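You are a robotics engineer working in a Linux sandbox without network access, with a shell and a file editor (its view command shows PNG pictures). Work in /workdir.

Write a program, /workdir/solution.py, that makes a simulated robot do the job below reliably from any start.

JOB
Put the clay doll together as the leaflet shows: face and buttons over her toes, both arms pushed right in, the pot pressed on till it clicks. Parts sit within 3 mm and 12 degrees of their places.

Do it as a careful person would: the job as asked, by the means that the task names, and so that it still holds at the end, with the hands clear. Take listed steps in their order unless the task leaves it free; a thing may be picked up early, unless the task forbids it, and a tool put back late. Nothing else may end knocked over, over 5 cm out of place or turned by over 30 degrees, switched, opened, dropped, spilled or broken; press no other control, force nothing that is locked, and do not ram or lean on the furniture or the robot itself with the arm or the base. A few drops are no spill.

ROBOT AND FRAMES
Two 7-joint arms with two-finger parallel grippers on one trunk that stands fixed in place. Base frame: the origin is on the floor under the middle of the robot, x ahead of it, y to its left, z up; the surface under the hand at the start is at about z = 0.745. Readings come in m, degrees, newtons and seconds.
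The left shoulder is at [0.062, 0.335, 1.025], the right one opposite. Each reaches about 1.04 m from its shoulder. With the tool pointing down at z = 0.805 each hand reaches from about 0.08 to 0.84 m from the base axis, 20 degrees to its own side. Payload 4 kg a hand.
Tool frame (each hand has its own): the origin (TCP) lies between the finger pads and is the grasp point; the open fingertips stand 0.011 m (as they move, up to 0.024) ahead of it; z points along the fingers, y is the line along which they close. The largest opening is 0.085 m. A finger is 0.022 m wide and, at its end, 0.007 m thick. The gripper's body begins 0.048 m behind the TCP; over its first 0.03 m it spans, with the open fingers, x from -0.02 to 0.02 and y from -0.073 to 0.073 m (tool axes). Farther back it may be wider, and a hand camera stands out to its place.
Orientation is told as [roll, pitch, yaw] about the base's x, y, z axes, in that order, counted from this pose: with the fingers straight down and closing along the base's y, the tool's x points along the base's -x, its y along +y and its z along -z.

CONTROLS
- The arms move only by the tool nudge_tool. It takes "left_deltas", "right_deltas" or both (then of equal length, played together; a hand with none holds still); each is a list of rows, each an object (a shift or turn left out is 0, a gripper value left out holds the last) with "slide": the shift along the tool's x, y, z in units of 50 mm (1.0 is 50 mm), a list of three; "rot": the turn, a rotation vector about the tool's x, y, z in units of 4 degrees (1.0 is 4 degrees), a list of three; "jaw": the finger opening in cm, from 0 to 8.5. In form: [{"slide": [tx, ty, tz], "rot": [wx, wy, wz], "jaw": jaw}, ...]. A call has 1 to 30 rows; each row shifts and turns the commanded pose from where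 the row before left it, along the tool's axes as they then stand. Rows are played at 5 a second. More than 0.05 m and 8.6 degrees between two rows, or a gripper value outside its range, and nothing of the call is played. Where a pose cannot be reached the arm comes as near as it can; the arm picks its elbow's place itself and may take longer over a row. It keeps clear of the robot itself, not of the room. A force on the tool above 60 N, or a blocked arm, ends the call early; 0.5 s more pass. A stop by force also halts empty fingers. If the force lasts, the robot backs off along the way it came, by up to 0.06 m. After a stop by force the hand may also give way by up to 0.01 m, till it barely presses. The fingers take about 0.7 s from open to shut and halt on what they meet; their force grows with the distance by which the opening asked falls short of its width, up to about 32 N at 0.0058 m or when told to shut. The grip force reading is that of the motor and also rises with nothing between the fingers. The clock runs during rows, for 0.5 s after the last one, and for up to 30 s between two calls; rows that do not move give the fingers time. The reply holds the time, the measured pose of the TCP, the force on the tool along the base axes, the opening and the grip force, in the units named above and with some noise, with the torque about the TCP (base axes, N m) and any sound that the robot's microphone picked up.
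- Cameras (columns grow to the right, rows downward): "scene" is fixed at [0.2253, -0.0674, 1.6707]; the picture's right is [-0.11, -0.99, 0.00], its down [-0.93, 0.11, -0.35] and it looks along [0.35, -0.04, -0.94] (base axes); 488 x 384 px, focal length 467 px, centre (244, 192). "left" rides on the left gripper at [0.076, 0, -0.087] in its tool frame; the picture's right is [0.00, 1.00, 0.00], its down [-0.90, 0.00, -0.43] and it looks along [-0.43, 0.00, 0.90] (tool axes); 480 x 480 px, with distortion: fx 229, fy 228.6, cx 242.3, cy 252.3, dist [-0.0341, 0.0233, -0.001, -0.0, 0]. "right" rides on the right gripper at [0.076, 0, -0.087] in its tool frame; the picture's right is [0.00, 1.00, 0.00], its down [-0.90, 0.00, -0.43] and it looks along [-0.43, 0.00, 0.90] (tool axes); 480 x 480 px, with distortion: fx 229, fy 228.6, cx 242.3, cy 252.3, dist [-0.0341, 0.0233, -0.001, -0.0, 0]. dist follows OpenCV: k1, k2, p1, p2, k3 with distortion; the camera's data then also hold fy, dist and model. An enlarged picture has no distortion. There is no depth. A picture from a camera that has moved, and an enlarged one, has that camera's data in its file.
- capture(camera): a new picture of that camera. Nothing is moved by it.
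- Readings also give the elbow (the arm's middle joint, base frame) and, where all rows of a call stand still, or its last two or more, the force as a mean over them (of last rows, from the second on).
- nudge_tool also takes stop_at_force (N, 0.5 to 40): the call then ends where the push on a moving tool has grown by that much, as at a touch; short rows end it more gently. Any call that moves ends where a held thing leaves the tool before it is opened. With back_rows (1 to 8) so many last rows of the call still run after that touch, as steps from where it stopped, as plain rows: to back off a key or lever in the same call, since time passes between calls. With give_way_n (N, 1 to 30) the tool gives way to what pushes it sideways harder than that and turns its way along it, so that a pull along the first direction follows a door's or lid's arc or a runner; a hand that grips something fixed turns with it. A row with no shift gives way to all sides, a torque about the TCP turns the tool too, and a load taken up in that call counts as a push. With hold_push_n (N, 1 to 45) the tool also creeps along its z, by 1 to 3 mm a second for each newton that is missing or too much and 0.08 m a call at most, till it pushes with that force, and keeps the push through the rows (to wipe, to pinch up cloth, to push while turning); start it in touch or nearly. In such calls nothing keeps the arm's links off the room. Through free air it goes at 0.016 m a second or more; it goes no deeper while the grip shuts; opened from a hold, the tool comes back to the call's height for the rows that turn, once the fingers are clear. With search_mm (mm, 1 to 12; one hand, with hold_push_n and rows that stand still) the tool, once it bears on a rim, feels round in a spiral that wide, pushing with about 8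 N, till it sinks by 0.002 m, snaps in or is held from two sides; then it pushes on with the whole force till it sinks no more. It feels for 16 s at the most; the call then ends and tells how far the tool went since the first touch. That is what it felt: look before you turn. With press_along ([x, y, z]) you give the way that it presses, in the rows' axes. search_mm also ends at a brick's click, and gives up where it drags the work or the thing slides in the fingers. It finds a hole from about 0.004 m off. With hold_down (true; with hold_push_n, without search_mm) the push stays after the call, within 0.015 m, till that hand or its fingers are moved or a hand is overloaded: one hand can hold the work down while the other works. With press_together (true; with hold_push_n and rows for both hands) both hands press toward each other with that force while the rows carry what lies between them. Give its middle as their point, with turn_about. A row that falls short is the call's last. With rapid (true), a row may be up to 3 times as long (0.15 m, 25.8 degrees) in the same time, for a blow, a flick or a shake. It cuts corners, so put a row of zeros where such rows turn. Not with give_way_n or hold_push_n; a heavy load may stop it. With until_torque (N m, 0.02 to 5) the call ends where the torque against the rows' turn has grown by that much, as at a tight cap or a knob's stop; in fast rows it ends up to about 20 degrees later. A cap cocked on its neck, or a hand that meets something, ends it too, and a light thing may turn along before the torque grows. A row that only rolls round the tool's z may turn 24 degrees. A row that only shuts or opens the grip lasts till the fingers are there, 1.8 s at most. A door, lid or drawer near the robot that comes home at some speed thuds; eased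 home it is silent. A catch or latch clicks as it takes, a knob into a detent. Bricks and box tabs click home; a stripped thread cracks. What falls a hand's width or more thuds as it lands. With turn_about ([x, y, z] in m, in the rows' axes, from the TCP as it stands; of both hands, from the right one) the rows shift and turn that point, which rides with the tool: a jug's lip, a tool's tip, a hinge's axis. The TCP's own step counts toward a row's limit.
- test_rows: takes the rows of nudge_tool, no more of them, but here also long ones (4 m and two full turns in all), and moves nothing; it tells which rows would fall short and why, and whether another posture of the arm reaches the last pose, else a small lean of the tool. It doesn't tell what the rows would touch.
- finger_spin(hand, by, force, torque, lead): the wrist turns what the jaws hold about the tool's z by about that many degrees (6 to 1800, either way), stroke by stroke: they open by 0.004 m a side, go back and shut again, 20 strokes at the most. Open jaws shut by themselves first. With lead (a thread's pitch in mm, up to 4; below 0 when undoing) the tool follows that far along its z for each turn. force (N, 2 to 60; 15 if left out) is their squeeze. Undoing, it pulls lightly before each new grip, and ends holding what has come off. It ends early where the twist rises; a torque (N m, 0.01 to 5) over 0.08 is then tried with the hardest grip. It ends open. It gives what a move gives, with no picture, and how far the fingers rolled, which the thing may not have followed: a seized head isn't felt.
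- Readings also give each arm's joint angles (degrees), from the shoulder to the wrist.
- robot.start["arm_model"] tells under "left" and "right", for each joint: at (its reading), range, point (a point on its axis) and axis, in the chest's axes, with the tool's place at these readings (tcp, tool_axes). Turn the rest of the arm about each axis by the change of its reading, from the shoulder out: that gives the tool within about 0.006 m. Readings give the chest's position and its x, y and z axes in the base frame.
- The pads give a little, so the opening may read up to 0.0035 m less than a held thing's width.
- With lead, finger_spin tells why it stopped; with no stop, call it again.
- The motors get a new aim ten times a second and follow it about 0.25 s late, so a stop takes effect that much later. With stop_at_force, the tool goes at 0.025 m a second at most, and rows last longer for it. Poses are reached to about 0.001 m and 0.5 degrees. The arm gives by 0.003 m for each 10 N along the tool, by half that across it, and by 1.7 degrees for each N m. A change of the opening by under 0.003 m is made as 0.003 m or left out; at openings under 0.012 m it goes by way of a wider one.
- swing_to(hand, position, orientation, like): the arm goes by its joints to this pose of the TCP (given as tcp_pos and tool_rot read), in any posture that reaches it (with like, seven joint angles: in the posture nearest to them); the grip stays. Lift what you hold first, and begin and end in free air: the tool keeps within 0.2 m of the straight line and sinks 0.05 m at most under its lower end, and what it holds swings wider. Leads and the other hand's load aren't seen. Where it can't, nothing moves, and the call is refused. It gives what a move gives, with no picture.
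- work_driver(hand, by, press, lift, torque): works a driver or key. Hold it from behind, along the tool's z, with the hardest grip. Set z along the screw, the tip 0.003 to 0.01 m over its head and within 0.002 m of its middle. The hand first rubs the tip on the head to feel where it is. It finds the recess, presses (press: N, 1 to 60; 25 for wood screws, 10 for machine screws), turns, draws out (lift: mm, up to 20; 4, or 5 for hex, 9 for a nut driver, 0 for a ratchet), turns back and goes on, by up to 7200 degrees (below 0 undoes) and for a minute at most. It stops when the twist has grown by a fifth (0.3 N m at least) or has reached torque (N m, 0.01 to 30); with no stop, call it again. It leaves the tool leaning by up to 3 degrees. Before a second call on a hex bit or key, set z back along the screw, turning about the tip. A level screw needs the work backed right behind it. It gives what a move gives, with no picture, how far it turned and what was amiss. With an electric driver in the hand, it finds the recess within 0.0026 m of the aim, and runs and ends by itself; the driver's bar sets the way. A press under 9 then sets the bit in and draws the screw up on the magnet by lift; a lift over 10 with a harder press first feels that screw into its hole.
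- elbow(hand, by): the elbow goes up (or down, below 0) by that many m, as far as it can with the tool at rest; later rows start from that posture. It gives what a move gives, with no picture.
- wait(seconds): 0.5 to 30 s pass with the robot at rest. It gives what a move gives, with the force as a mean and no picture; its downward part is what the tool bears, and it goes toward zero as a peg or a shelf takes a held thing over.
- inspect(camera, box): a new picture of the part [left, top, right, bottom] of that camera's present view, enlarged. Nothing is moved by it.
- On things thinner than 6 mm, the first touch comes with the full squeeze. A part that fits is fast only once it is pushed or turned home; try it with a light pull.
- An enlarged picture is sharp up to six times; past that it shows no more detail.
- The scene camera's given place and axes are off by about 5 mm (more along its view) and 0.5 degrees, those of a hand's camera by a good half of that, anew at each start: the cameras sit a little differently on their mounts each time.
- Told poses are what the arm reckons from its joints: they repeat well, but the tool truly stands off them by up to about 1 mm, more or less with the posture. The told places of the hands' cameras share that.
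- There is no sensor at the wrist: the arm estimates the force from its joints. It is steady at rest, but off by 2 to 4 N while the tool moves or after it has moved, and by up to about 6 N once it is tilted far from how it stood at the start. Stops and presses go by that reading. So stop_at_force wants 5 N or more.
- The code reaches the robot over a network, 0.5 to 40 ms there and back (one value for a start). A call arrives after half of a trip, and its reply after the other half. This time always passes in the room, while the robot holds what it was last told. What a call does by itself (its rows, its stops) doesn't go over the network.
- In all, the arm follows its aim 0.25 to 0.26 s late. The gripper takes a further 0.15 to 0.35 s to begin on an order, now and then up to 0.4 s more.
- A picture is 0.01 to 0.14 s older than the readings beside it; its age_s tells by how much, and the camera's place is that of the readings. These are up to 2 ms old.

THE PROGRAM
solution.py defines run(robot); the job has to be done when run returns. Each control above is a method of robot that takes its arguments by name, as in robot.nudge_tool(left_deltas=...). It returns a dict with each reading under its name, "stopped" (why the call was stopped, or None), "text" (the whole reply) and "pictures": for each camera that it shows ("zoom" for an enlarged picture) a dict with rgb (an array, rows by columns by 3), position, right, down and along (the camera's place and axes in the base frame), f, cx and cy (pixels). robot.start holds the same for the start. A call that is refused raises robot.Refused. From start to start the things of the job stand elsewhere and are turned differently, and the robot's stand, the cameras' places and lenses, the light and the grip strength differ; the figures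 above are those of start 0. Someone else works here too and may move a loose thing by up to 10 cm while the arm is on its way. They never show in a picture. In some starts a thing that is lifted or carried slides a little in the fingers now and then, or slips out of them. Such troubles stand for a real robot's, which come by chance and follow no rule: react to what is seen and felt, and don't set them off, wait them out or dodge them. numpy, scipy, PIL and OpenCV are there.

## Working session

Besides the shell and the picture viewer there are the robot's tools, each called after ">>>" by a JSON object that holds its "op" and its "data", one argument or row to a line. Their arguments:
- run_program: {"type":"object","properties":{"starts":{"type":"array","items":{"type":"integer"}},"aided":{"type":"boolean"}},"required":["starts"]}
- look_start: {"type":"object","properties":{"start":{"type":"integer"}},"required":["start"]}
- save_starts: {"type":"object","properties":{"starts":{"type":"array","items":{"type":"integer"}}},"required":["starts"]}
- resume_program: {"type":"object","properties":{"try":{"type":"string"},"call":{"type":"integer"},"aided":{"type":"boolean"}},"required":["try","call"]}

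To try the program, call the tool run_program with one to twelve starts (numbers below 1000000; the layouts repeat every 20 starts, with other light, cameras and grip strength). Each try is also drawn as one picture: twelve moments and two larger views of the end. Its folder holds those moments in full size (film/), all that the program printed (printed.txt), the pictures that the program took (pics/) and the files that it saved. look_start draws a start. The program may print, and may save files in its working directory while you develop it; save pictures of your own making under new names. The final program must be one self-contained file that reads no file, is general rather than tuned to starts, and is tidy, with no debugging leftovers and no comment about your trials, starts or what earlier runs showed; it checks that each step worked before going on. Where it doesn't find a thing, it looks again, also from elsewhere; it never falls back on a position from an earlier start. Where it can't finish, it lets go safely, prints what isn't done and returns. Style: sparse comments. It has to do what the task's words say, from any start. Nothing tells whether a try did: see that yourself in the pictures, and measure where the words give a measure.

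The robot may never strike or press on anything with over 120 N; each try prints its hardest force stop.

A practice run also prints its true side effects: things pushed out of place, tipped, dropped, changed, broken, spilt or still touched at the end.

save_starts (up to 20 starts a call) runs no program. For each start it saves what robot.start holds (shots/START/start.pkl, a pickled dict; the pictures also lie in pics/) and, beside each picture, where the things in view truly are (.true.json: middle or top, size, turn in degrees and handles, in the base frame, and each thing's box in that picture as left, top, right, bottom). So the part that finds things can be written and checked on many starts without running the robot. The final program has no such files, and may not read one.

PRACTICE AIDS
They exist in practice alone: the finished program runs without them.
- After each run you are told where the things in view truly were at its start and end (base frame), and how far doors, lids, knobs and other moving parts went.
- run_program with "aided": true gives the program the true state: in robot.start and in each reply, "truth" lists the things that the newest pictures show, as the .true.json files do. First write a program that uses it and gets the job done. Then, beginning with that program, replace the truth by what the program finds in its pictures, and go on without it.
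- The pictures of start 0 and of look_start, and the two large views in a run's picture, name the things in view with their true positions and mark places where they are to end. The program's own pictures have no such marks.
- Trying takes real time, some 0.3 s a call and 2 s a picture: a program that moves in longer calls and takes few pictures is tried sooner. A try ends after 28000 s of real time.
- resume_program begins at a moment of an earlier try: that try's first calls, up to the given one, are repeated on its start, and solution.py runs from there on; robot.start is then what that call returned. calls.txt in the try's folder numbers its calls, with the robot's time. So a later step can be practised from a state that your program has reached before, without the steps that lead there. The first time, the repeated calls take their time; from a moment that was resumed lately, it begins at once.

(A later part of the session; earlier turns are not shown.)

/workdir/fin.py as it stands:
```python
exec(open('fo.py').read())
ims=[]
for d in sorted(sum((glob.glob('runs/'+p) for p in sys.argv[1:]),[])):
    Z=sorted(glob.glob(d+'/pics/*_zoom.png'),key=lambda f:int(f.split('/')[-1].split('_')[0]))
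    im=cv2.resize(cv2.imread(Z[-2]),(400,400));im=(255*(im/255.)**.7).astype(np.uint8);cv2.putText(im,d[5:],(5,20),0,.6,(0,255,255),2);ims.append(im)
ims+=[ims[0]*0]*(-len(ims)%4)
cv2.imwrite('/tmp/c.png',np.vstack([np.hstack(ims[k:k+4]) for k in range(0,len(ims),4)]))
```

>>> {"op": "run_program", "data": {
  "starts": [203,204,206,207,208,209,211,212,215,216,218,219]
}}

```text
start 203: the program ran to its end; ended at 1267 s after 798 calls; force stops 0; side effects: none; picture: runs/060_start203/film.png
truly, at the start (base frame, m): doll skirt middle [0.628, 0.14, 0.788], turned -90.0 degrees; doll belt middle [0.523, 0.22, 0.767], turned -90.0 degrees; doll bodice middle [0.628, 0.22, 0.779], turned -90.0 degrees; doll necklace middle [0.523, 0.14, 0.766], turned -90.0 degrees; doll head middle [0.724, -0.1, 0.762], turned -81.0 degrees; head pad middle [0.523, -0.19, 0.766], turned -90.0 degrees; raised arm middle [0.628, -0.164, 0.83], turned -90.0 degrees; lowered arm middle [0.62, -0.203, 0.789], turned -90.0 degrees; doll pot middle [0.584, -0.099, 0.767], turned -134.0 degrees; doll plinth middle [0.578, 0.015, 0.835], turned -90.0 degrees; doll board middle [0.578, 0.015, 0.778], turned -90.0 degrees
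truly, at the end (base frame, m): doll skirt middle [0.58, 0.013, 0.794], turned -88.0 degrees; doll belt middle [0.58, 0.013, 0.823], turned -88.0 degrees; doll bodice middle [0.58, 0.013, 0.843], turned -88.0 degrees; doll necklace middle [0.58, 0.013, 0.862], turned -88.0 degrees; doll head middle [0.585, 0.013, 0.883], turned -88.0 degrees; raised arm middle [0.58, 0.037, 0.876], turned -91.0 degrees; lowered arm middle [0.573, -0.01, 0.835], turned -84.0 degrees; doll pot middle [0.58, 0.013, 0.92], turned 159.0 degrees; doll plinth middle [0.58, 0.013, 0.835], turned -88.0 degrees; orange t-shirt middle [0.721, 0.454, 0.777], its own corners (two of the hem, then the upper outer ends) [[0.642, 0.45, 0.746], [0.714, 0.458, 0.746], [0.77, 0.356, 0.746], [0.666, 0.531, 0.746]], the middle of its top edge [0.805, 0.432, 0.75], 20% lying open; doll board middle [0.578, 0.015, 0.778], turned -90.0 degrees
The doll is together.

start 204: the program ran to its end; ended at 1224 s after 793 calls; force stops 0; side effects: none; picture: runs/060_start204/film.png
truly, at the start (base frame, m): doll skirt middle [0.578, 0.09, 0.788], turned -90.0 degrees; doll belt middle [0.473, 0.17, 0.767], turned -90.0 degrees; doll bodice middle [0.578, 0.17, 0.779], turned -90.0 degrees; doll necklace middle [0.473, 0.09, 0.766], turned -90.0 degrees; doll head middle [0.635, -0.11, 0.772], turned 95.0 degrees; head pad middle [0.473, -0.24, 0.766], turned -90.0 degrees; raised arm middle [0.578, -0.214, 0.83], turned -90.0 degrees; lowered arm middle [0.57, -0.253, 0.789], turned -90.0 degrees; doll pot middle [0.514, -0.132, 0.767], turned -101.0 degrees; doll plinth middle [0.528, -0.035, 0.835], turned -90.0 degrees; doll board middle [0.528, -0.035, 0.778], turned -90.0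 degrees; doll leaflet middle [0.801, 0.032, 0.878], turned -95.0 degrees
truly, at the end (base frame, m): doll skirt middle [0.529, -0.035, 0.794], turned -91.0 degrees; doll belt middle [0.529, -0.035, 0.823], turned -91.0 degrees; doll bodice middle [0.529, -0.035, 0.843], turned -91.0 degrees; doll necklace middle [0.529, -0.035, 0.862], turned -91.0 degrees; doll head middle [0.534, -0.035, 0.883], turned -91.0 degrees; raised arm middle [0.531, -0.013, 0.877], turned -94.0 degrees; lowered arm middle [0.521, -0.057, 0.834], turned -92.0 degrees; doll pot middle [0.529, -0.035, 0.92], turned -107.0 degrees; orange t-shirt middle [0.671, 0.405, 0.777], its own corners (two of the hem, then the upper outer ends) [[0.592, 0.4, 0.746], [0.664, 0.408, 0.746], [0.72, 0.306, 0.746], [0.616, 0.482, 0.746]], the middle of its top edge [0.755, 0.382, 0.75], 20% lying open; doll plinth middle [0.529, -0.035, 0.835], turned -90.0 degrees; doll board middle [0.528, -0.035, 0.778], turned -90.0 degrees
The doll is together.

start 206: the program ran to its end; ended at 1261 s after 790 calls; force stops 0; side effects: none; picture: runs/060_start206/film.png
truly, at the start (base frame, m): doll skirt middle [0.578, 0.04, 0.788], turned -90.0 degrees; doll belt middle [0.473, 0.12, 0.767], turned -90.0 degrees; doll bodice middle [0.578, 0.12, 0.779], turned -90.0 degrees; doll necklace middle [0.473, 0.04, 0.766], turned -90.0 degrees; doll head middle [0.639, -0.145, 0.772], turned 9.0 degrees; head pad middle [0.473, -0.29, 0.766], turned -90.0 degrees; raised arm middle [0.578, -0.264, 0.83], turned -90.0 degrees; lowered arm middle [0.57, -0.303, 0.789], turned -90.0 degrees; doll pot middle [0.479, -0.181, 0.767], turned 6.0 degrees; doll plinth middle [0.528,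 -0.085, 0.835], turned -90.0 degrees; doll board middle [0.528, -0.085, 0.778], turned -90.0 degrees; doll leaflet middle [0.802, -0.137, 0.878], turned -96.0 degrees
truly, at the end (base frame, m): doll skirt middle [0.531, -0.083, 0.794], turned -89.0 degrees; doll belt middle [0.531, -0.083, 0.823], turned -89.0 degrees; doll bodice middle [0.531, -0.083, 0.843], turned -89.0 degrees; doll necklace middle [0.531, -0.083, 0.862], turned -89.0 degrees; doll head middle [0.536, -0.083, 0.883], turned -89.0 degrees; raised arm middle [0.532, -0.06, 0.876], turned -90.0 degrees; lowered arm middle [0.523, -0.106, 0.834], turned -90.0 degrees; doll pot middle [0.531, -0.083, 0.92], turned 1.0 degrees; orange t-shirt middle [0.671, 0.355, 0.777], its own corners (two of the hem, then the upper outer ends) [[0.592, 0.35, 0.746], [0.664, 0.358, 0.746], [0.72, 0.256, 0.746], [0.616, 0.432, 0.746]], the middle of its top edge [0.755, 0.332, 0.75], 20% lying open; doll plinth middle [0.531, -0.083, 0.835], turned -89.0 degrees; doll board middle [0.528, -0.085, 0.778], turned -90.0 degrees
The doll is together.

start 207: the program ran to its end; ended at 1478 s after 865 calls; force stops 0; side effects: none; picture: runs/060_start207/film.png
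truly, at the start (base frame, m): doll skirt middle [0.528, 0.04, 0.788], turned -90.0 degrees; doll belt middle [0.423, 0.12, 0.767], turned -90.0 degrees; doll bodice middle [0.528, 0.12, 0.779], turned -90.0 degrees; doll necklace middle [0.423, 0.04, 0.766], turned -90.0 degrees; doll head middle [0.619, -0.228, 0.762], turned -156.0 degrees; head pad middle [0.423, -0.29, 0.766], turned -90.0 degrees; raised arm middle [0.528, -0.264, 0.83], turned -90.0 degrees; lowered arm middle [0.52, -0.303, 0.789], turned -90.0 degrees; doll pot middle [0.638, -0.13, 0.759], turned -94.0 degrees; doll plinth middle [0.478, -0.085, 0.835], turned -90.0 degrees; doll board middle [0.478, -0.085, 0.778], turned -90.0 degrees; doll leaflet middle [0.746, -0.087, 0.878], turned -90.0 degrees; orange t-shirt middle [0.621, 0.355, 0.777], its own corners (two of the hem, then the upper outer ends) [[0.542, 0.35, 0.746], [0.614, 0.358, 0.746], [0.67, 0.256, 0.746], [0.566, 0.432, 0.746]], the middle of its top edge [0.705, 0.332, 0.75], 20% lying open
truly, at the end (base frame, m): doll skirt middle [0.478, -0.084, 0.794], turned -89.0 degrees; doll belt middle [0.478, -0.084, 0.823], turned -89.0 degrees; doll bodice middle [0.477, -0.084, 0.843], turned -88.0 degrees; doll necklace middle [0.477, -0.084, 0.862], turned -88.0 degrees; doll head middle [0.482, -0.084, 0.883], turned -88.0 degrees; head pad middle [0.477, -0.084, 0.903], turned -88.0 degrees; raised arm middle [0.478, -0.062, 0.877], turned -91.0 degrees; lowered arm middle [0.47, -0.106, 0.834], turned -91.0 degrees; doll pot middle [0.478, -0.085, 0.92], turned 138.0 degrees; orange t-shirt middle [0.621, 0.355, 0.777], its own corners (two of the hem, then the upper outer ends) [[0.542, 0.35, 0.746], [0.614,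 0.358, 0.746], [0.67, 0.256, 0.746], [0.566, 0.432, 0.746]], the middle of its top edge [0.705, 0.332, 0.75], 20% lying open; doll plinth middle [0.478, -0.085, 0.835], turned -89.0 degrees; doll board middle [0.478, -0.085, 0.778], turned -90.0 degrees
The doll is together.

start 208: the program ran to its end; ended at 1225 s after 786 calls; force stops 0; side effects: none; picture: runs/060_start208/film.png
truly, at the start (base frame, m): doll skirt middle [0.528, 0.09, 0.788], turned -90.0 degrees; doll belt middle [0.423, 0.17, 0.767], turned -90.0 degrees; doll bodice middle [0.528, 0.17, 0.779], turned -90.0 degrees; doll necklace middle [0.423, 0.09, 0.766], turned -90.0 degrees; doll head middle [0.277, 0.059, 0.761], turned 50.0 degrees; head pad middle [0.423, -0.24, 0.766], turned -90.0 degrees; raised arm middle [0.528, -0.214, 0.83], turned -90.0 degrees; lowered arm middle [0.52, -0.253, 0.789], turned -90.0 degrees; doll pot middle [0.579, -0.105, 0.767], turned -142.0 degrees; doll plinth middle [0.478, -0.035, 0.835], turned -90.0 degrees; doll board middle [0.478, -0.035, 0.778], turned -90.0 degrees; doll leaflet middle [0.724, -0.041, 0.878], turned -88.0 degrees
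truly, at the end (base frame, m): doll skirt middle [0.478, -0.033, 0.794], turned -91.0 degrees; doll belt middle [0.478, -0.033, 0.823], turned -91.0 degrees; doll bodice middle [0.477, -0.033, 0.843], turned -94.0 degrees; doll necklace middle [0.477, -0.033, 0.862], turned -94.0 degrees; doll head middle [0.482, -0.034, 0.883], turned -94.0 degrees; head pad middle [0.477, -0.033, 0.903], turned -93.0 degrees; raised arm middle [0.48, -0.01, 0.876], turned -96.0 degrees; lowered arm middle [0.468, -0.055, 0.835], turned -94.0 degrees; doll pot middle [0.478, -0.033, 0.92], turned -142.0 degrees; orange t-shirt middle [0.621, 0.405, 0.777], its own corners (two of the hem, then the upper outer ends) [[0.542, 0.4, 0.746], [0.614, 0.408, 0.746], [0.67, 0.306, 0.746], [0.566, 0.482, 0.746]], the middle of its top edge [0.705, 0.382, 0.75], 20% lying open; doll plinth middle [0.478, -0.033, 0.835], turned -91.0 degrees; doll board middle [0.478, -0.035, 0.778], turned -90.0 degrees; doll leaflet middle [0.724, -0.041, 0.878], turned -88.0 degrees
The doll is together.

start 209: the program ran to its end; ended at 1250 s after 787 calls; force stops 0; side effects: none; picture: runs/060_start209/film.png
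truly, at the start (base frame, m): doll skirt middle [0.628, 0.14, 0.788], turned -90.0 degrees; doll belt middle [0.523, 0.22, 0.767], turned -90.0 degrees; doll bodice middle [0.628, 0.22, 0.779], turned -90.0 degrees; doll necklace middle [0.523, 0.14, 0.766], turned -90.0 degrees; doll head middle [0.693, 0.019, 0.772], turned 86.0 degrees; head pad middle [0.523, -0.19, 0.766], turned -90.0 degrees; raised arm middle [0.628, -0.164, 0.83], turned -90.0 degrees; lowered arm middle [0.62, -0.203, 0.789], turned -90.0 degrees; doll pot middle [0.654, -0.115, 0.767], turned -36.0 degrees; doll plinth middle [0.578, 0.015, 0.835], turned -90.0 degrees; doll board middle [0.578, 0.015, 0.778], turned -90.0 degrees; doll leaflet middle [0.852, 0.022, 0.878], turned -94.0 degrees; orange t-shirt middle [0.721, 0.454, 0.777], its own corners (two of the hem, then the upper outer ends) [[0.642, 0.45, 0.746], [0.714, 0.458, 0.746], [0.77, 0.356, 0.746], [0.666, 0.531, 0.746]], the middle of its top edge [0.805, 0.432, 0.75], 20% lying open
truly, at the end (base frame, m): doll skirt middle [0.58, 0.012, 0.794], turned -88.0 degrees; doll belt middle [0.581, 0.012, 0.823], turned -88.0 degrees; doll bodice middle [0.58, 0.012, 0.843], turned -88.0 degrees; doll necklace middle [0.58, 0.012, 0.862], turned -88.0 degrees; doll head middle [0.585, 0.012, 0.883], turned -88.0 degrees; raised arm middle [0.581, 0.036, 0.876], turned -91.0 degrees; lowered arm middle [0.573, -0.01, 0.835], turned -87.0 degrees; doll pot middle [0.58, 0.012, 0.92], turned -60.0 degrees; doll plinth middle [0.58, 0.012, 0.835], turned -88.0 degrees; orange t-shirt middle [0.721, 0.454, 0.777], its own corners (two of the hem, then the upper outer ends) [[0.642, 0.45, 0.746], [0.714, 0.458, 0.746],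 [0.77, 0.356, 0.746], [0.666, 0.531, 0.746]], the middle of its top edge [0.805, 0.432, 0.75], 20% lying open; doll board middle [0.578, 0.015, 0.778], turned -90.0 degrees
The doll is together.

start 211: the program ran to its end; ended at 1273 s after 799 calls; force stops 0; side effects: none; picture: runs/060_start211/film.png
truly, at the start (base frame, m): doll skirt middle [0.628, 0.09, 0.788], turned -90.0 degrees; doll belt middle [0.523, 0.17, 0.767], turned -90.0 degrees; doll bodice middle [0.628, 0.17, 0.779], turned -90.0 degrees; doll necklace middle [0.523, 0.09, 0.766], turned -90.0 degrees; doll head middle [0.561, -0.165, 0.772], turned 143.0 degrees; head pad middle [0.523, -0.24, 0.766], turned -90.0 degrees; raised arm middle [0.628, -0.214, 0.83], turned -90.0 degrees; lowered arm middle [0.62, -0.253, 0.789], turned -90.0 degrees; doll pot middle [0.664, -0.094, 0.767], turned 144.0 degrees; doll plinth middle [0.578, -0.035, 0.835], turned -90.0 degrees; doll board middle [0.578, -0.035, 0.778], turned -90.0 degrees
truly, at the end (base frame, m): doll skirt middle [0.578, -0.035, 0.794], turned -91.0 degrees; doll belt middle [0.578, -0.035, 0.823], turned -91.0 degrees; doll bodice middle [0.578, -0.035, 0.843], turned -91.0 degrees; doll necklace middle [0.578, -0.035, 0.862], turned -91.0 degrees; doll head middle [0.583, -0.035, 0.883], turned -91.0 degrees; head pad middle [0.578, -0.035, 0.903], turned -90.0 degrees; raised arm middle [0.58, -0.012, 0.876], turned -93.0 degrees; lowered arm middle [0.57, -0.057, 0.835], turned -91.0 degrees; doll pot middle [0.578, -0.035, 0.92], turned 134.0 degrees; orange t-shirt middle [0.721, 0.405, 0.777], its own corners (two of the hem, then the upper outer ends) [[0.642, 0.4, 0.746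], [0.714, 0.408, 0.746], [0.77, 0.306, 0.746], [0.666, 0.482, 0.746]], the middle of its top edge [0.805, 0.382, 0.75], 20% lying open; doll plinth middle [0.578, -0.035, 0.835], turned -90.0 degrees; doll board middle [0.578, -0.035, 0.778], turned -90.0 degrees
The doll is together.

start 212: the program ran to its end; ended at 1258 s after 793 calls; force stops 0; side effects: none; picture: runs/060_start212/film.png
truly, at the start (base frame, m): doll skirt middle [0.628, 0.04, 0.788], turned -90.0 degrees; doll belt middle [0.523, 0.12, 0.767], turned -90.0 degrees; doll bodice middle [0.628, 0.12, 0.779], turned -90.0 degrees; doll necklace middle [0.523, 0.04, 0.766], turned -90.0 degrees; doll head middle [0.666, -0.023, 0.772], turned 99.0 degrees; head pad middle [0.523, -0.29, 0.766], turned -90.0 degrees; raised arm middle [0.628, -0.264, 0.83], turned -90.0 degrees; lowered arm middle [0.62, -0.303, 0.789], turned -90.0 degrees; doll pot middle [0.629, -0.218, 0.767], turned 104.0 degrees; doll plinth middle [0.578, -0.085, 0.835], turned -90.0 degrees; doll board middle [0.578, -0.085, 0.778], turned -90.0 degrees; orange t-shirt middle [0.721, 0.354, 0.777], its own corners (two of the hem, then the upper outer ends) [[0.642, 0.35, 0.746], [0.714, 0.358, 0.746], [0.77, 0.256, 0.746], [0.666, 0.431, 0.746]], the middle of its top edge [0.805, 0.332, 0.75], 20% lying open; doll leaflet middle [0.854, -0.143, 0.878], turned -88.0 degrees
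truly, at the end (base frame, m): doll skirt middle [0.579, -0.085, 0.794], turned -89.0 degrees; doll belt middle [0.579, -0.085, 0.823], turned -89.0 degrees; doll bodice middle [0.579, -0.085, 0.843], turned -89.0 degrees; doll necklace middle [0.579, -0.085, 0.862], turned -89.0 degrees; doll head middle [0.584, -0.085, 0.883], turned -89.0 degrees; raised arm middle [0.58, -0.062, 0.876], turned -92.0 degrees; lowered arm middle [0.572, -0.108, 0.835], turned -85.0 degrees; doll pot middle [0.58, -0.085, 0.92], turned -70.0 degrees; orange t-shirt middle [0.721, 0.354, 0.777], its own corners (two of the hem, then the upper outer ends) [[0.642, 0.35, 0.746], [0.714, 0.358, 0.746], [0.77, 0.256, 0.746], [0.666, 0.431, 0.746]], the middle of its top edge [0.805, 0.332, 0.75], 20% lying open; doll plinth middle [0.58, -0.085, 0.835], turned -89.0 degrees; doll board middle [0.578, -0.085, 0.778], turned -90.0 degrees
The doll is together.

start 215: the program ran to its end; ended at 1213 s after 786 calls; force stops 0; side effects: none; picture: runs/060_start215/film.png
truly, at the start (base frame, m): doll skirt middle [0.578, 0.14, 0.788], turned -90.0 degrees; doll belt middle [0.473, 0.22, 0.767], turned -90.0 degrees; doll bodice middle [0.578, 0.22, 0.779], turned -90.0 degrees; doll necklace middle [0.473, 0.14, 0.766], turned -90.0 degrees; doll head middle [0.435, -0.1, 0.772], turned -55.0 degrees; head pad middle [0.473, -0.19, 0.766], turned -90.0 degrees; raised arm middle [0.578, -0.164, 0.83], turned -90.0 degrees; lowered arm middle [0.57, -0.203, 0.789], turned -90.0 degrees; doll pot middle [0.536, -0.107, 0.767], turned -34.0 degrees; doll plinth middle [0.528, 0.015, 0.835], turned -90.0 degrees; doll board middle [0.528, 0.015, 0.778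], turned -90.0 degrees; doll leaflet middle [0.803, 0.069, 0.878], turned -94.0 degrees
truly, at the end (base frame, m): doll skirt middle [0.53, 0.015, 0.794], turned -91.0 degrees; doll belt middle [0.53, 0.015, 0.823], turned -91.0 degrees; doll bodice middle [0.53, 0.015, 0.843], turned -93.0 degrees; doll necklace middle [0.53, 0.015, 0.862], turned -93.0 degrees; doll head middle [0.535, 0.015, 0.883], turned -93.0 degrees; head pad middle [0.53, 0.015, 0.903], turned -92.0 degrees; raised arm middle [0.532, 0.038, 0.876], turned -94.0 degrees; lowered arm middle [0.521, -0.007, 0.834], turned -93.0 degrees; doll pot middle [0.53, 0.015, 0.92], turned 57.0 degrees; orange t-shirt middle [0.671, 0.455, 0.777], its own corners (two of the hem, then the upper outer ends) [[0.592, 0.45, 0.746], [0.664, 0.458, 0.746], [0.72, 0.356, 0.746], [0.616, 0.532, 0.746]], the middle of its top edge [0.755, 0.432, 0.75], 20% lying open; doll plinth middle [0.53, 0.015, 0.835], turned -90.0 degrees; doll board middle [0.528, 0.015, 0.778], turned -90.0 degrees
The doll is together.

start 216: the program ran to its end; ended at 1309 s after 822 calls; force stops 0; side effects: none; picture: runs/060_start216/film.png
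truly, at the start (base frame, m): doll skirt middle [0.528, -0.01, 0.788], turned -90.0 degrees; doll belt middle [0.423, 0.07, 0.767], turned -90.0 degrees; doll bodice middle [0.528, 0.07, 0.779], turned -90.0 degrees; doll necklace middle [0.423, -0.01, 0.766], turned -90.0 degrees; doll head middle [0.444, -0.268, 0.773], turned -127.0 degrees; head pad middle [0.423, -0.34, 0.766], turned -90.0 degrees; raised arm middle [0.528, -0.314, 0.83], turned -90.0 degrees; lowered arm middle [0.52, -0.353, 0.789], turned -90.0 degrees; doll pot middle [0.592, -0.244, 0.767], turned -46.0 degrees; doll plinth middle [0.478, -0.135, 0.835], turned -90.0 degrees; doll board middle [0.478, -0.135, 0.778], turned -90.0 degrees; doll leaflet middle [0.749, -0.099, 0.878], turned -96.0 degrees; orange t-shirt middle [0.621, 0.305, 0.777], its own corners (two of the hem, then the upper outer ends) [[0.542, 0.3, 0.746], [0.614, 0.308, 0.746], [0.67, 0.206, 0.746], [0.566, 0.382, 0.746]], the middle of its top edge [0.705, 0.282, 0.75], 20% lying open
truly, at the end (base frame, m): doll skirt middle [0.478, -0.137, 0.794], turned -91.0 degrees; doll belt middle [0.478, -0.137, 0.823], turned -91.0 degrees; doll bodice middle [0.478, -0.137, 0.843], turned -91.0 degrees; doll necklace middle [0.478, -0.137, 0.862], turned -91.0 degrees; doll head middle [0.483, -0.137, 0.883], turned -91.0 degrees; head pad middle [0.478, -0.137, 0.903], turned -91.0 degrees; raised arm middle [0.479, -0.114, 0.876], turned -93.0 degrees; lowered arm middle [0.469, -0.158, 0.834], turned -91.0 degrees; doll pot middle [0.478, -0.137, 0.92], turned 29.0 degrees; orange t-shirt middle [0.621, 0.305, 0.777], its own corners (two of the hem, then the upper outer ends) [[0.542, 0.3, 0.746], [0.614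, 0.308, 0.746], [0.67, 0.206, 0.746], [0.566, 0.382, 0.746]], the middle of its top edge [0.705, 0.282, 0.75], 20% lying open; doll plinth middle [0.478, -0.137, 0.835], turned -91.0 degrees; doll board middle [0.478, -0.135, 0.778], turned -90.0 degrees
The doll is together.

start 218: the program ran to its end; ended at 1309 s after 826 calls; force stops 0; side effects: none; picture: runs/060_start218/film.png
truly, at the start (base frame, m): doll skirt middle [0.528, 0.04, 0.788], turned -90.0 degrees; doll belt middle [0.423, 0.12, 0.767], turned -90.0 degrees; doll bodice middle [0.528, 0.12, 0.779], turned -90.0 degrees; doll necklace middle [0.423, 0.04, 0.766], turned -90.0 degrees; doll head middle [0.627, -0.165, 0.761], turned -91.0 degrees; head pad middle [0.423, -0.29, 0.766], turned -90.0 degrees; raised arm middle [0.528, -0.264, 0.83], turned -90.0 degrees; lowered arm middle [0.52, -0.303, 0.789], turned -90.0 degrees; doll pot middle [0.504, -0.182, 0.767], turned 115.0 degrees; doll plinth middle [0.478, -0.085, 0.835], turned -90.0 degrees; doll board middle [0.478, -0.085, 0.778], turned -90.0 degrees; doll leaflet middle [0.754, -0.03, 0.878], turned -93.0 degrees; orange t-shirt middle [0.621, 0.355, 0.777], its own corners (two of the hem, then the upper outer ends) [[0.542, 0.35, 0.746], [0.614, 0.358, 0.746], [0.67, 0.256, 0.746], [0.566, 0.432, 0.746]], the middle of its top edge [0.705, 0.332, 0.75], 20% lying open
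truly, at the end (base frame, m): doll skirt middle [0.478, -0.086, 0.794], turned -89.0 degrees; doll belt middle [0.478, -0.086, 0.823], turned -89.0 degrees; doll bodice middle [0.478, -0.086, 0.843], turned -89.0 degrees; doll necklace middle [0.478, -0.086, 0.862], turned -89.0 degrees; doll head middle [0.482, -0.086, 0.883], turned -89.0 degrees; head pad middle [0.478, -0.086, 0.903], turned -89.0 degrees; raised arm middle [0.478, -0.064, 0.877], turned -91.0 degrees; lowered arm middle [0.47, -0.108, 0.834], turned -89.0 degrees; doll pot middle [0.477, -0.086, 0.92], turned 64.0 degrees; orange t-shirt middle [0.621, 0.355, 0.777], its own corners (two of the hem, then the upper outer ends) [[0.542, 0.35, 0.746], [0.614, 0.358, 0.746], [0.67, 0.256, 0.746], [0.566, 0.432, 0.746]], the middle of its top edge [0.705, 0.332, 0.75], 20% lying open; doll plinth middle [0.477, -0.086, 0.835], turned -89.0 degrees; doll board middle [0.478, -0.085, 0.778], turned -90.0 degrees
The doll is together.

start 219: the program ran to its end; ended at 1291 s after 820 calls; force stops 0; side effects: none; picture: runs/060_start219/film.png
truly, at the start (base frame, m): doll skirt middle [0.528, 0.09, 0.788], turned -90.0 degrees; doll belt middle [0.423, 0.17, 0.767], turned -90.0 degrees; doll bodice middle [0.528, 0.17, 0.779], turned -90.0 degrees; doll necklace middle [0.423, 0.09, 0.766], turned -90.0 degrees; doll head middle [0.28, -0.148, 0.76], turned -6.0 degrees; head pad middle [0.423, -0.24, 0.766], turned -90.0 degrees; raised arm middle [0.528, -0.214, 0.83], turned -90.0 degrees; lowered arm middle [0.52, -0.253, 0.789], turned -90.0 degrees; doll pot middle [0.586, -0.133, 0.767], turned 77.0 degrees; doll leaflet middle [0.743, 0.031, 0.878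], turned -92.0 degrees; doll plinth middle [0.478, -0.035, 0.835], turned -90.0 degrees; orange t-shirt middle [0.621, 0.405, 0.777], its own corners (two of the hem, then the upper outer ends) [[0.542, 0.4, 0.746], [0.614, 0.408, 0.746], [0.67, 0.306, 0.746], [0.566, 0.482, 0.746]], the middle of its top edge [0.705, 0.382, 0.75], 20% lying open; doll board middle [0.478, -0.035, 0.778], turned -90.0 degrees
truly, at the end (base frame, m): doll skirt middle [0.477, -0.036, 0.794], turned -88.0 degrees; doll belt middle [0.477, -0.036, 0.823], turned -88.0 degrees; doll bodice middle [0.477, -0.036, 0.843], turned -91.0 degrees; doll necklace middle [0.477, -0.036, 0.862], turned -91.0 degrees; doll head middle [0.482, -0.036, 0.883], turned -91.0 degrees; head pad middle [0.477, -0.036, 0.903], turned -91.0 degrees; raised arm middle [0.478, -0.013, 0.876], turned -94.0 degrees; lowered arm middle [0.469, -0.059, 0.835], turned -89.0 degrees; doll pot middle [0.477, -0.037, 0.92], turned 77.0 degrees; orange t-shirt middle [0.621, 0.405, 0.777], its own corners (two of the hem, then the upper outer ends) [[0.542, 0.4, 0.746], [0.614, 0.408, 0.746], [0.67, 0.306, 0.746], [0.566, 0.482, 0.746]], the middle of its top edge [0.705, 0.382, 0.75], 20% lying open; doll plinth middle [0.477, -0.037, 0.835], turned -89.0 degrees; doll board middle [0.478, -0.035, 0.778], turned -90.0 degrees; doll leaflet middle [0.743, 0.031, 0.878], turned -92.0 degrees
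The doll is together.
```

```bash
cd /workdir
./py fin.py '060_*'; cmp solution.py solution_060.py && cmp solution.py runs/060_start219/solution.py && echo "same as tried"; grep -n "open(\|pickle\|truth\|imwrite\|import \|print(" solution.py | grep -v "arm.open(\|def open" ; echo; grep -n "#" solution.py | grep -v -- "-----"; sed -n 1,30p solution.py
```

```text
same as tried
2:from contextlib import suppress
3:from functools import cached_property, lru_cache
4:from itertools import product, takewhile
6:import cv2
7:import numpy as np
8:from scipy.interpolate import CubicSpline
9:from scipy.spatial import cKDTree
10:from scipy.spatial.transform import Rotation
2156:                print(f"Trying again: {trouble}.")
2191:        print("The doll is together.")
2194:        print(f"Not done: {', '.join(missing) or 'pressing the arms right in'} ({trouble}).")

175:# Each colour: two ends in the plane of (red - green, green - blue) / mean, a width, and a range of brightness.
303:# Sizes are in mm. A part's origin is the middle of its underside (an arm's: the root of its peg); she faces -x.
902:            pinches.append((line[k], axis, 12, 5 + k / 2, [(0, 2.5, 0.6)]))  # wide enough for a bend that lies flat
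"""Assembles the clay doll: skirt, belt, bodice, necklace, head, pad, pot, then both arms."""
from contextlib import suppress
from functools import cached_property, lru_cache
from itertools import product, takewhile

import cv2
import numpy as np
from scipy.interpolate import CubicSpline
from scipy.spatial import cKDTree
from scipy.spatial.transform import Rotation

MM = 1e-3
EX, EY, EZ = np.eye(3)
TOOL_DOWN = np.diag([-1.0, 1.0, -1.0])
HANDS = ("left", "right")
TABLE = 0.745


class Trouble(Exception):
    """A step did not work; it may be tried again."""


# ---------------------------------------------------------------- poses

def unit(v):
    v = np.asarray(v, float)
    return v / np.maximum(np.linalg.norm(v, axis=-1, keepdims=True), 1e-12)


def pose(p=(0, 0, 0), R=None):
```

View /tmp/c.png

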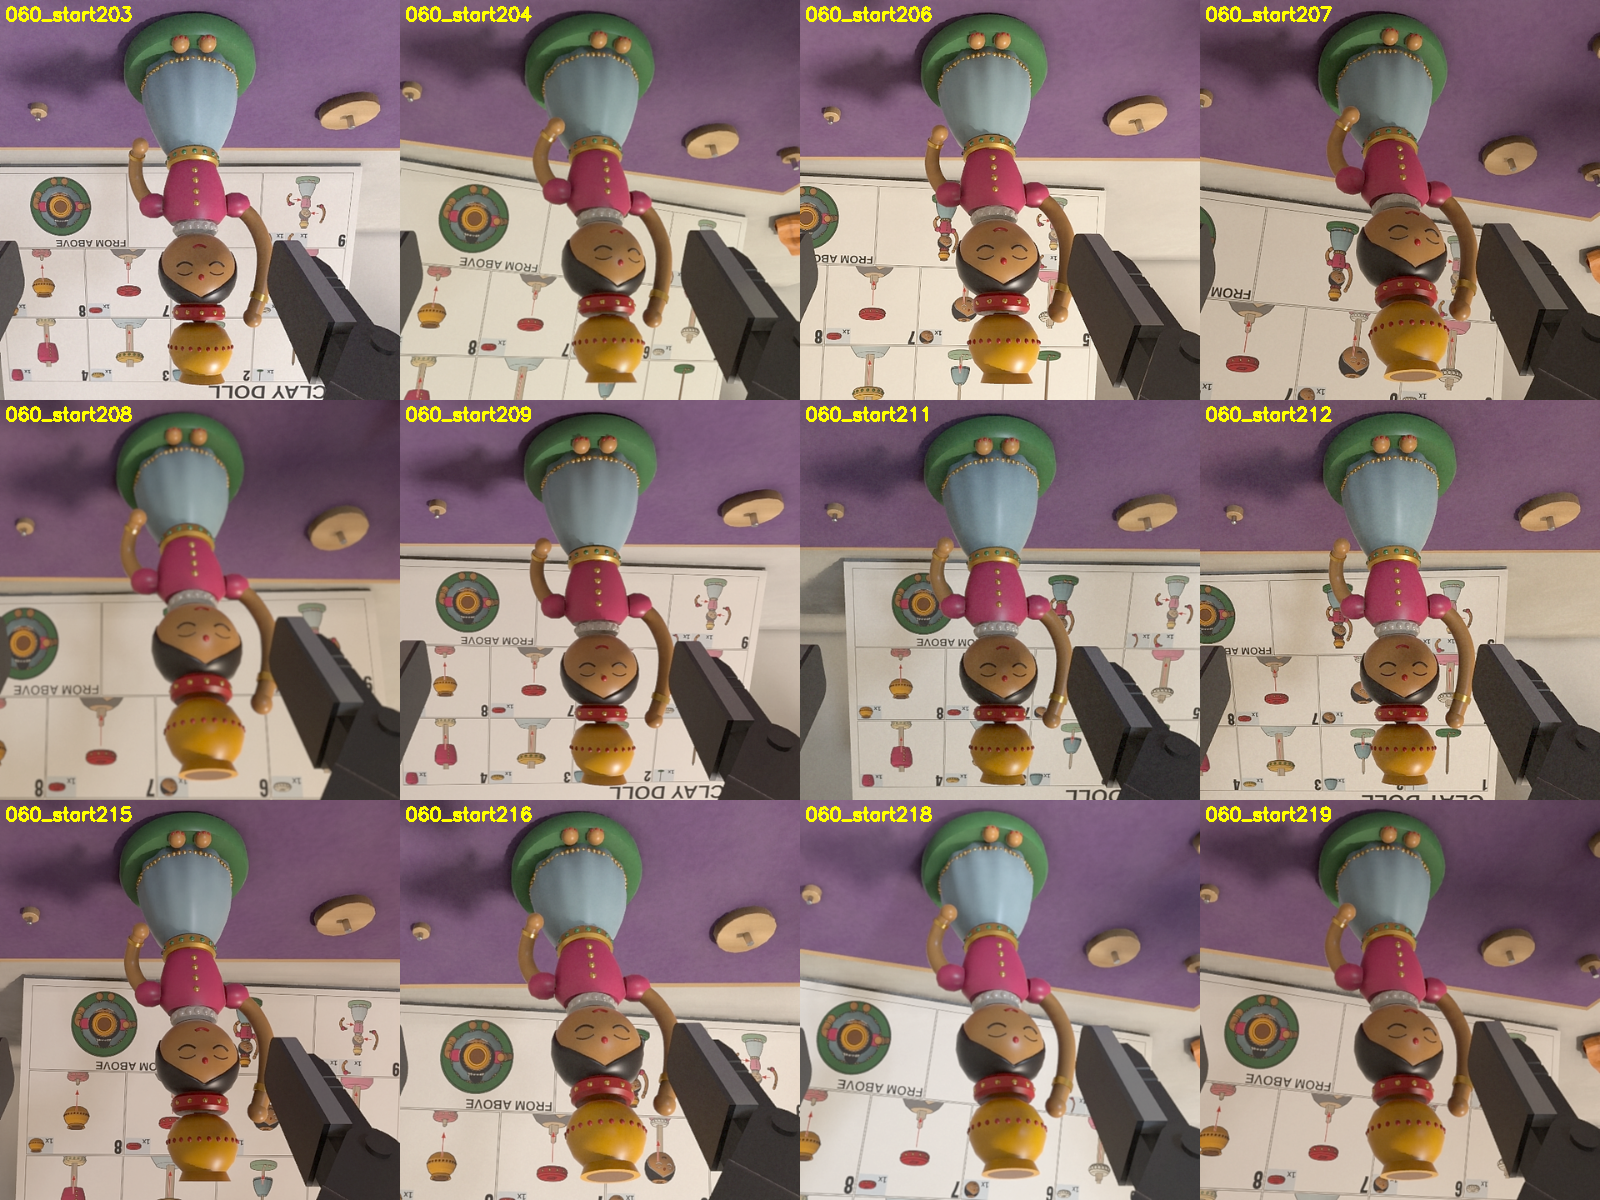

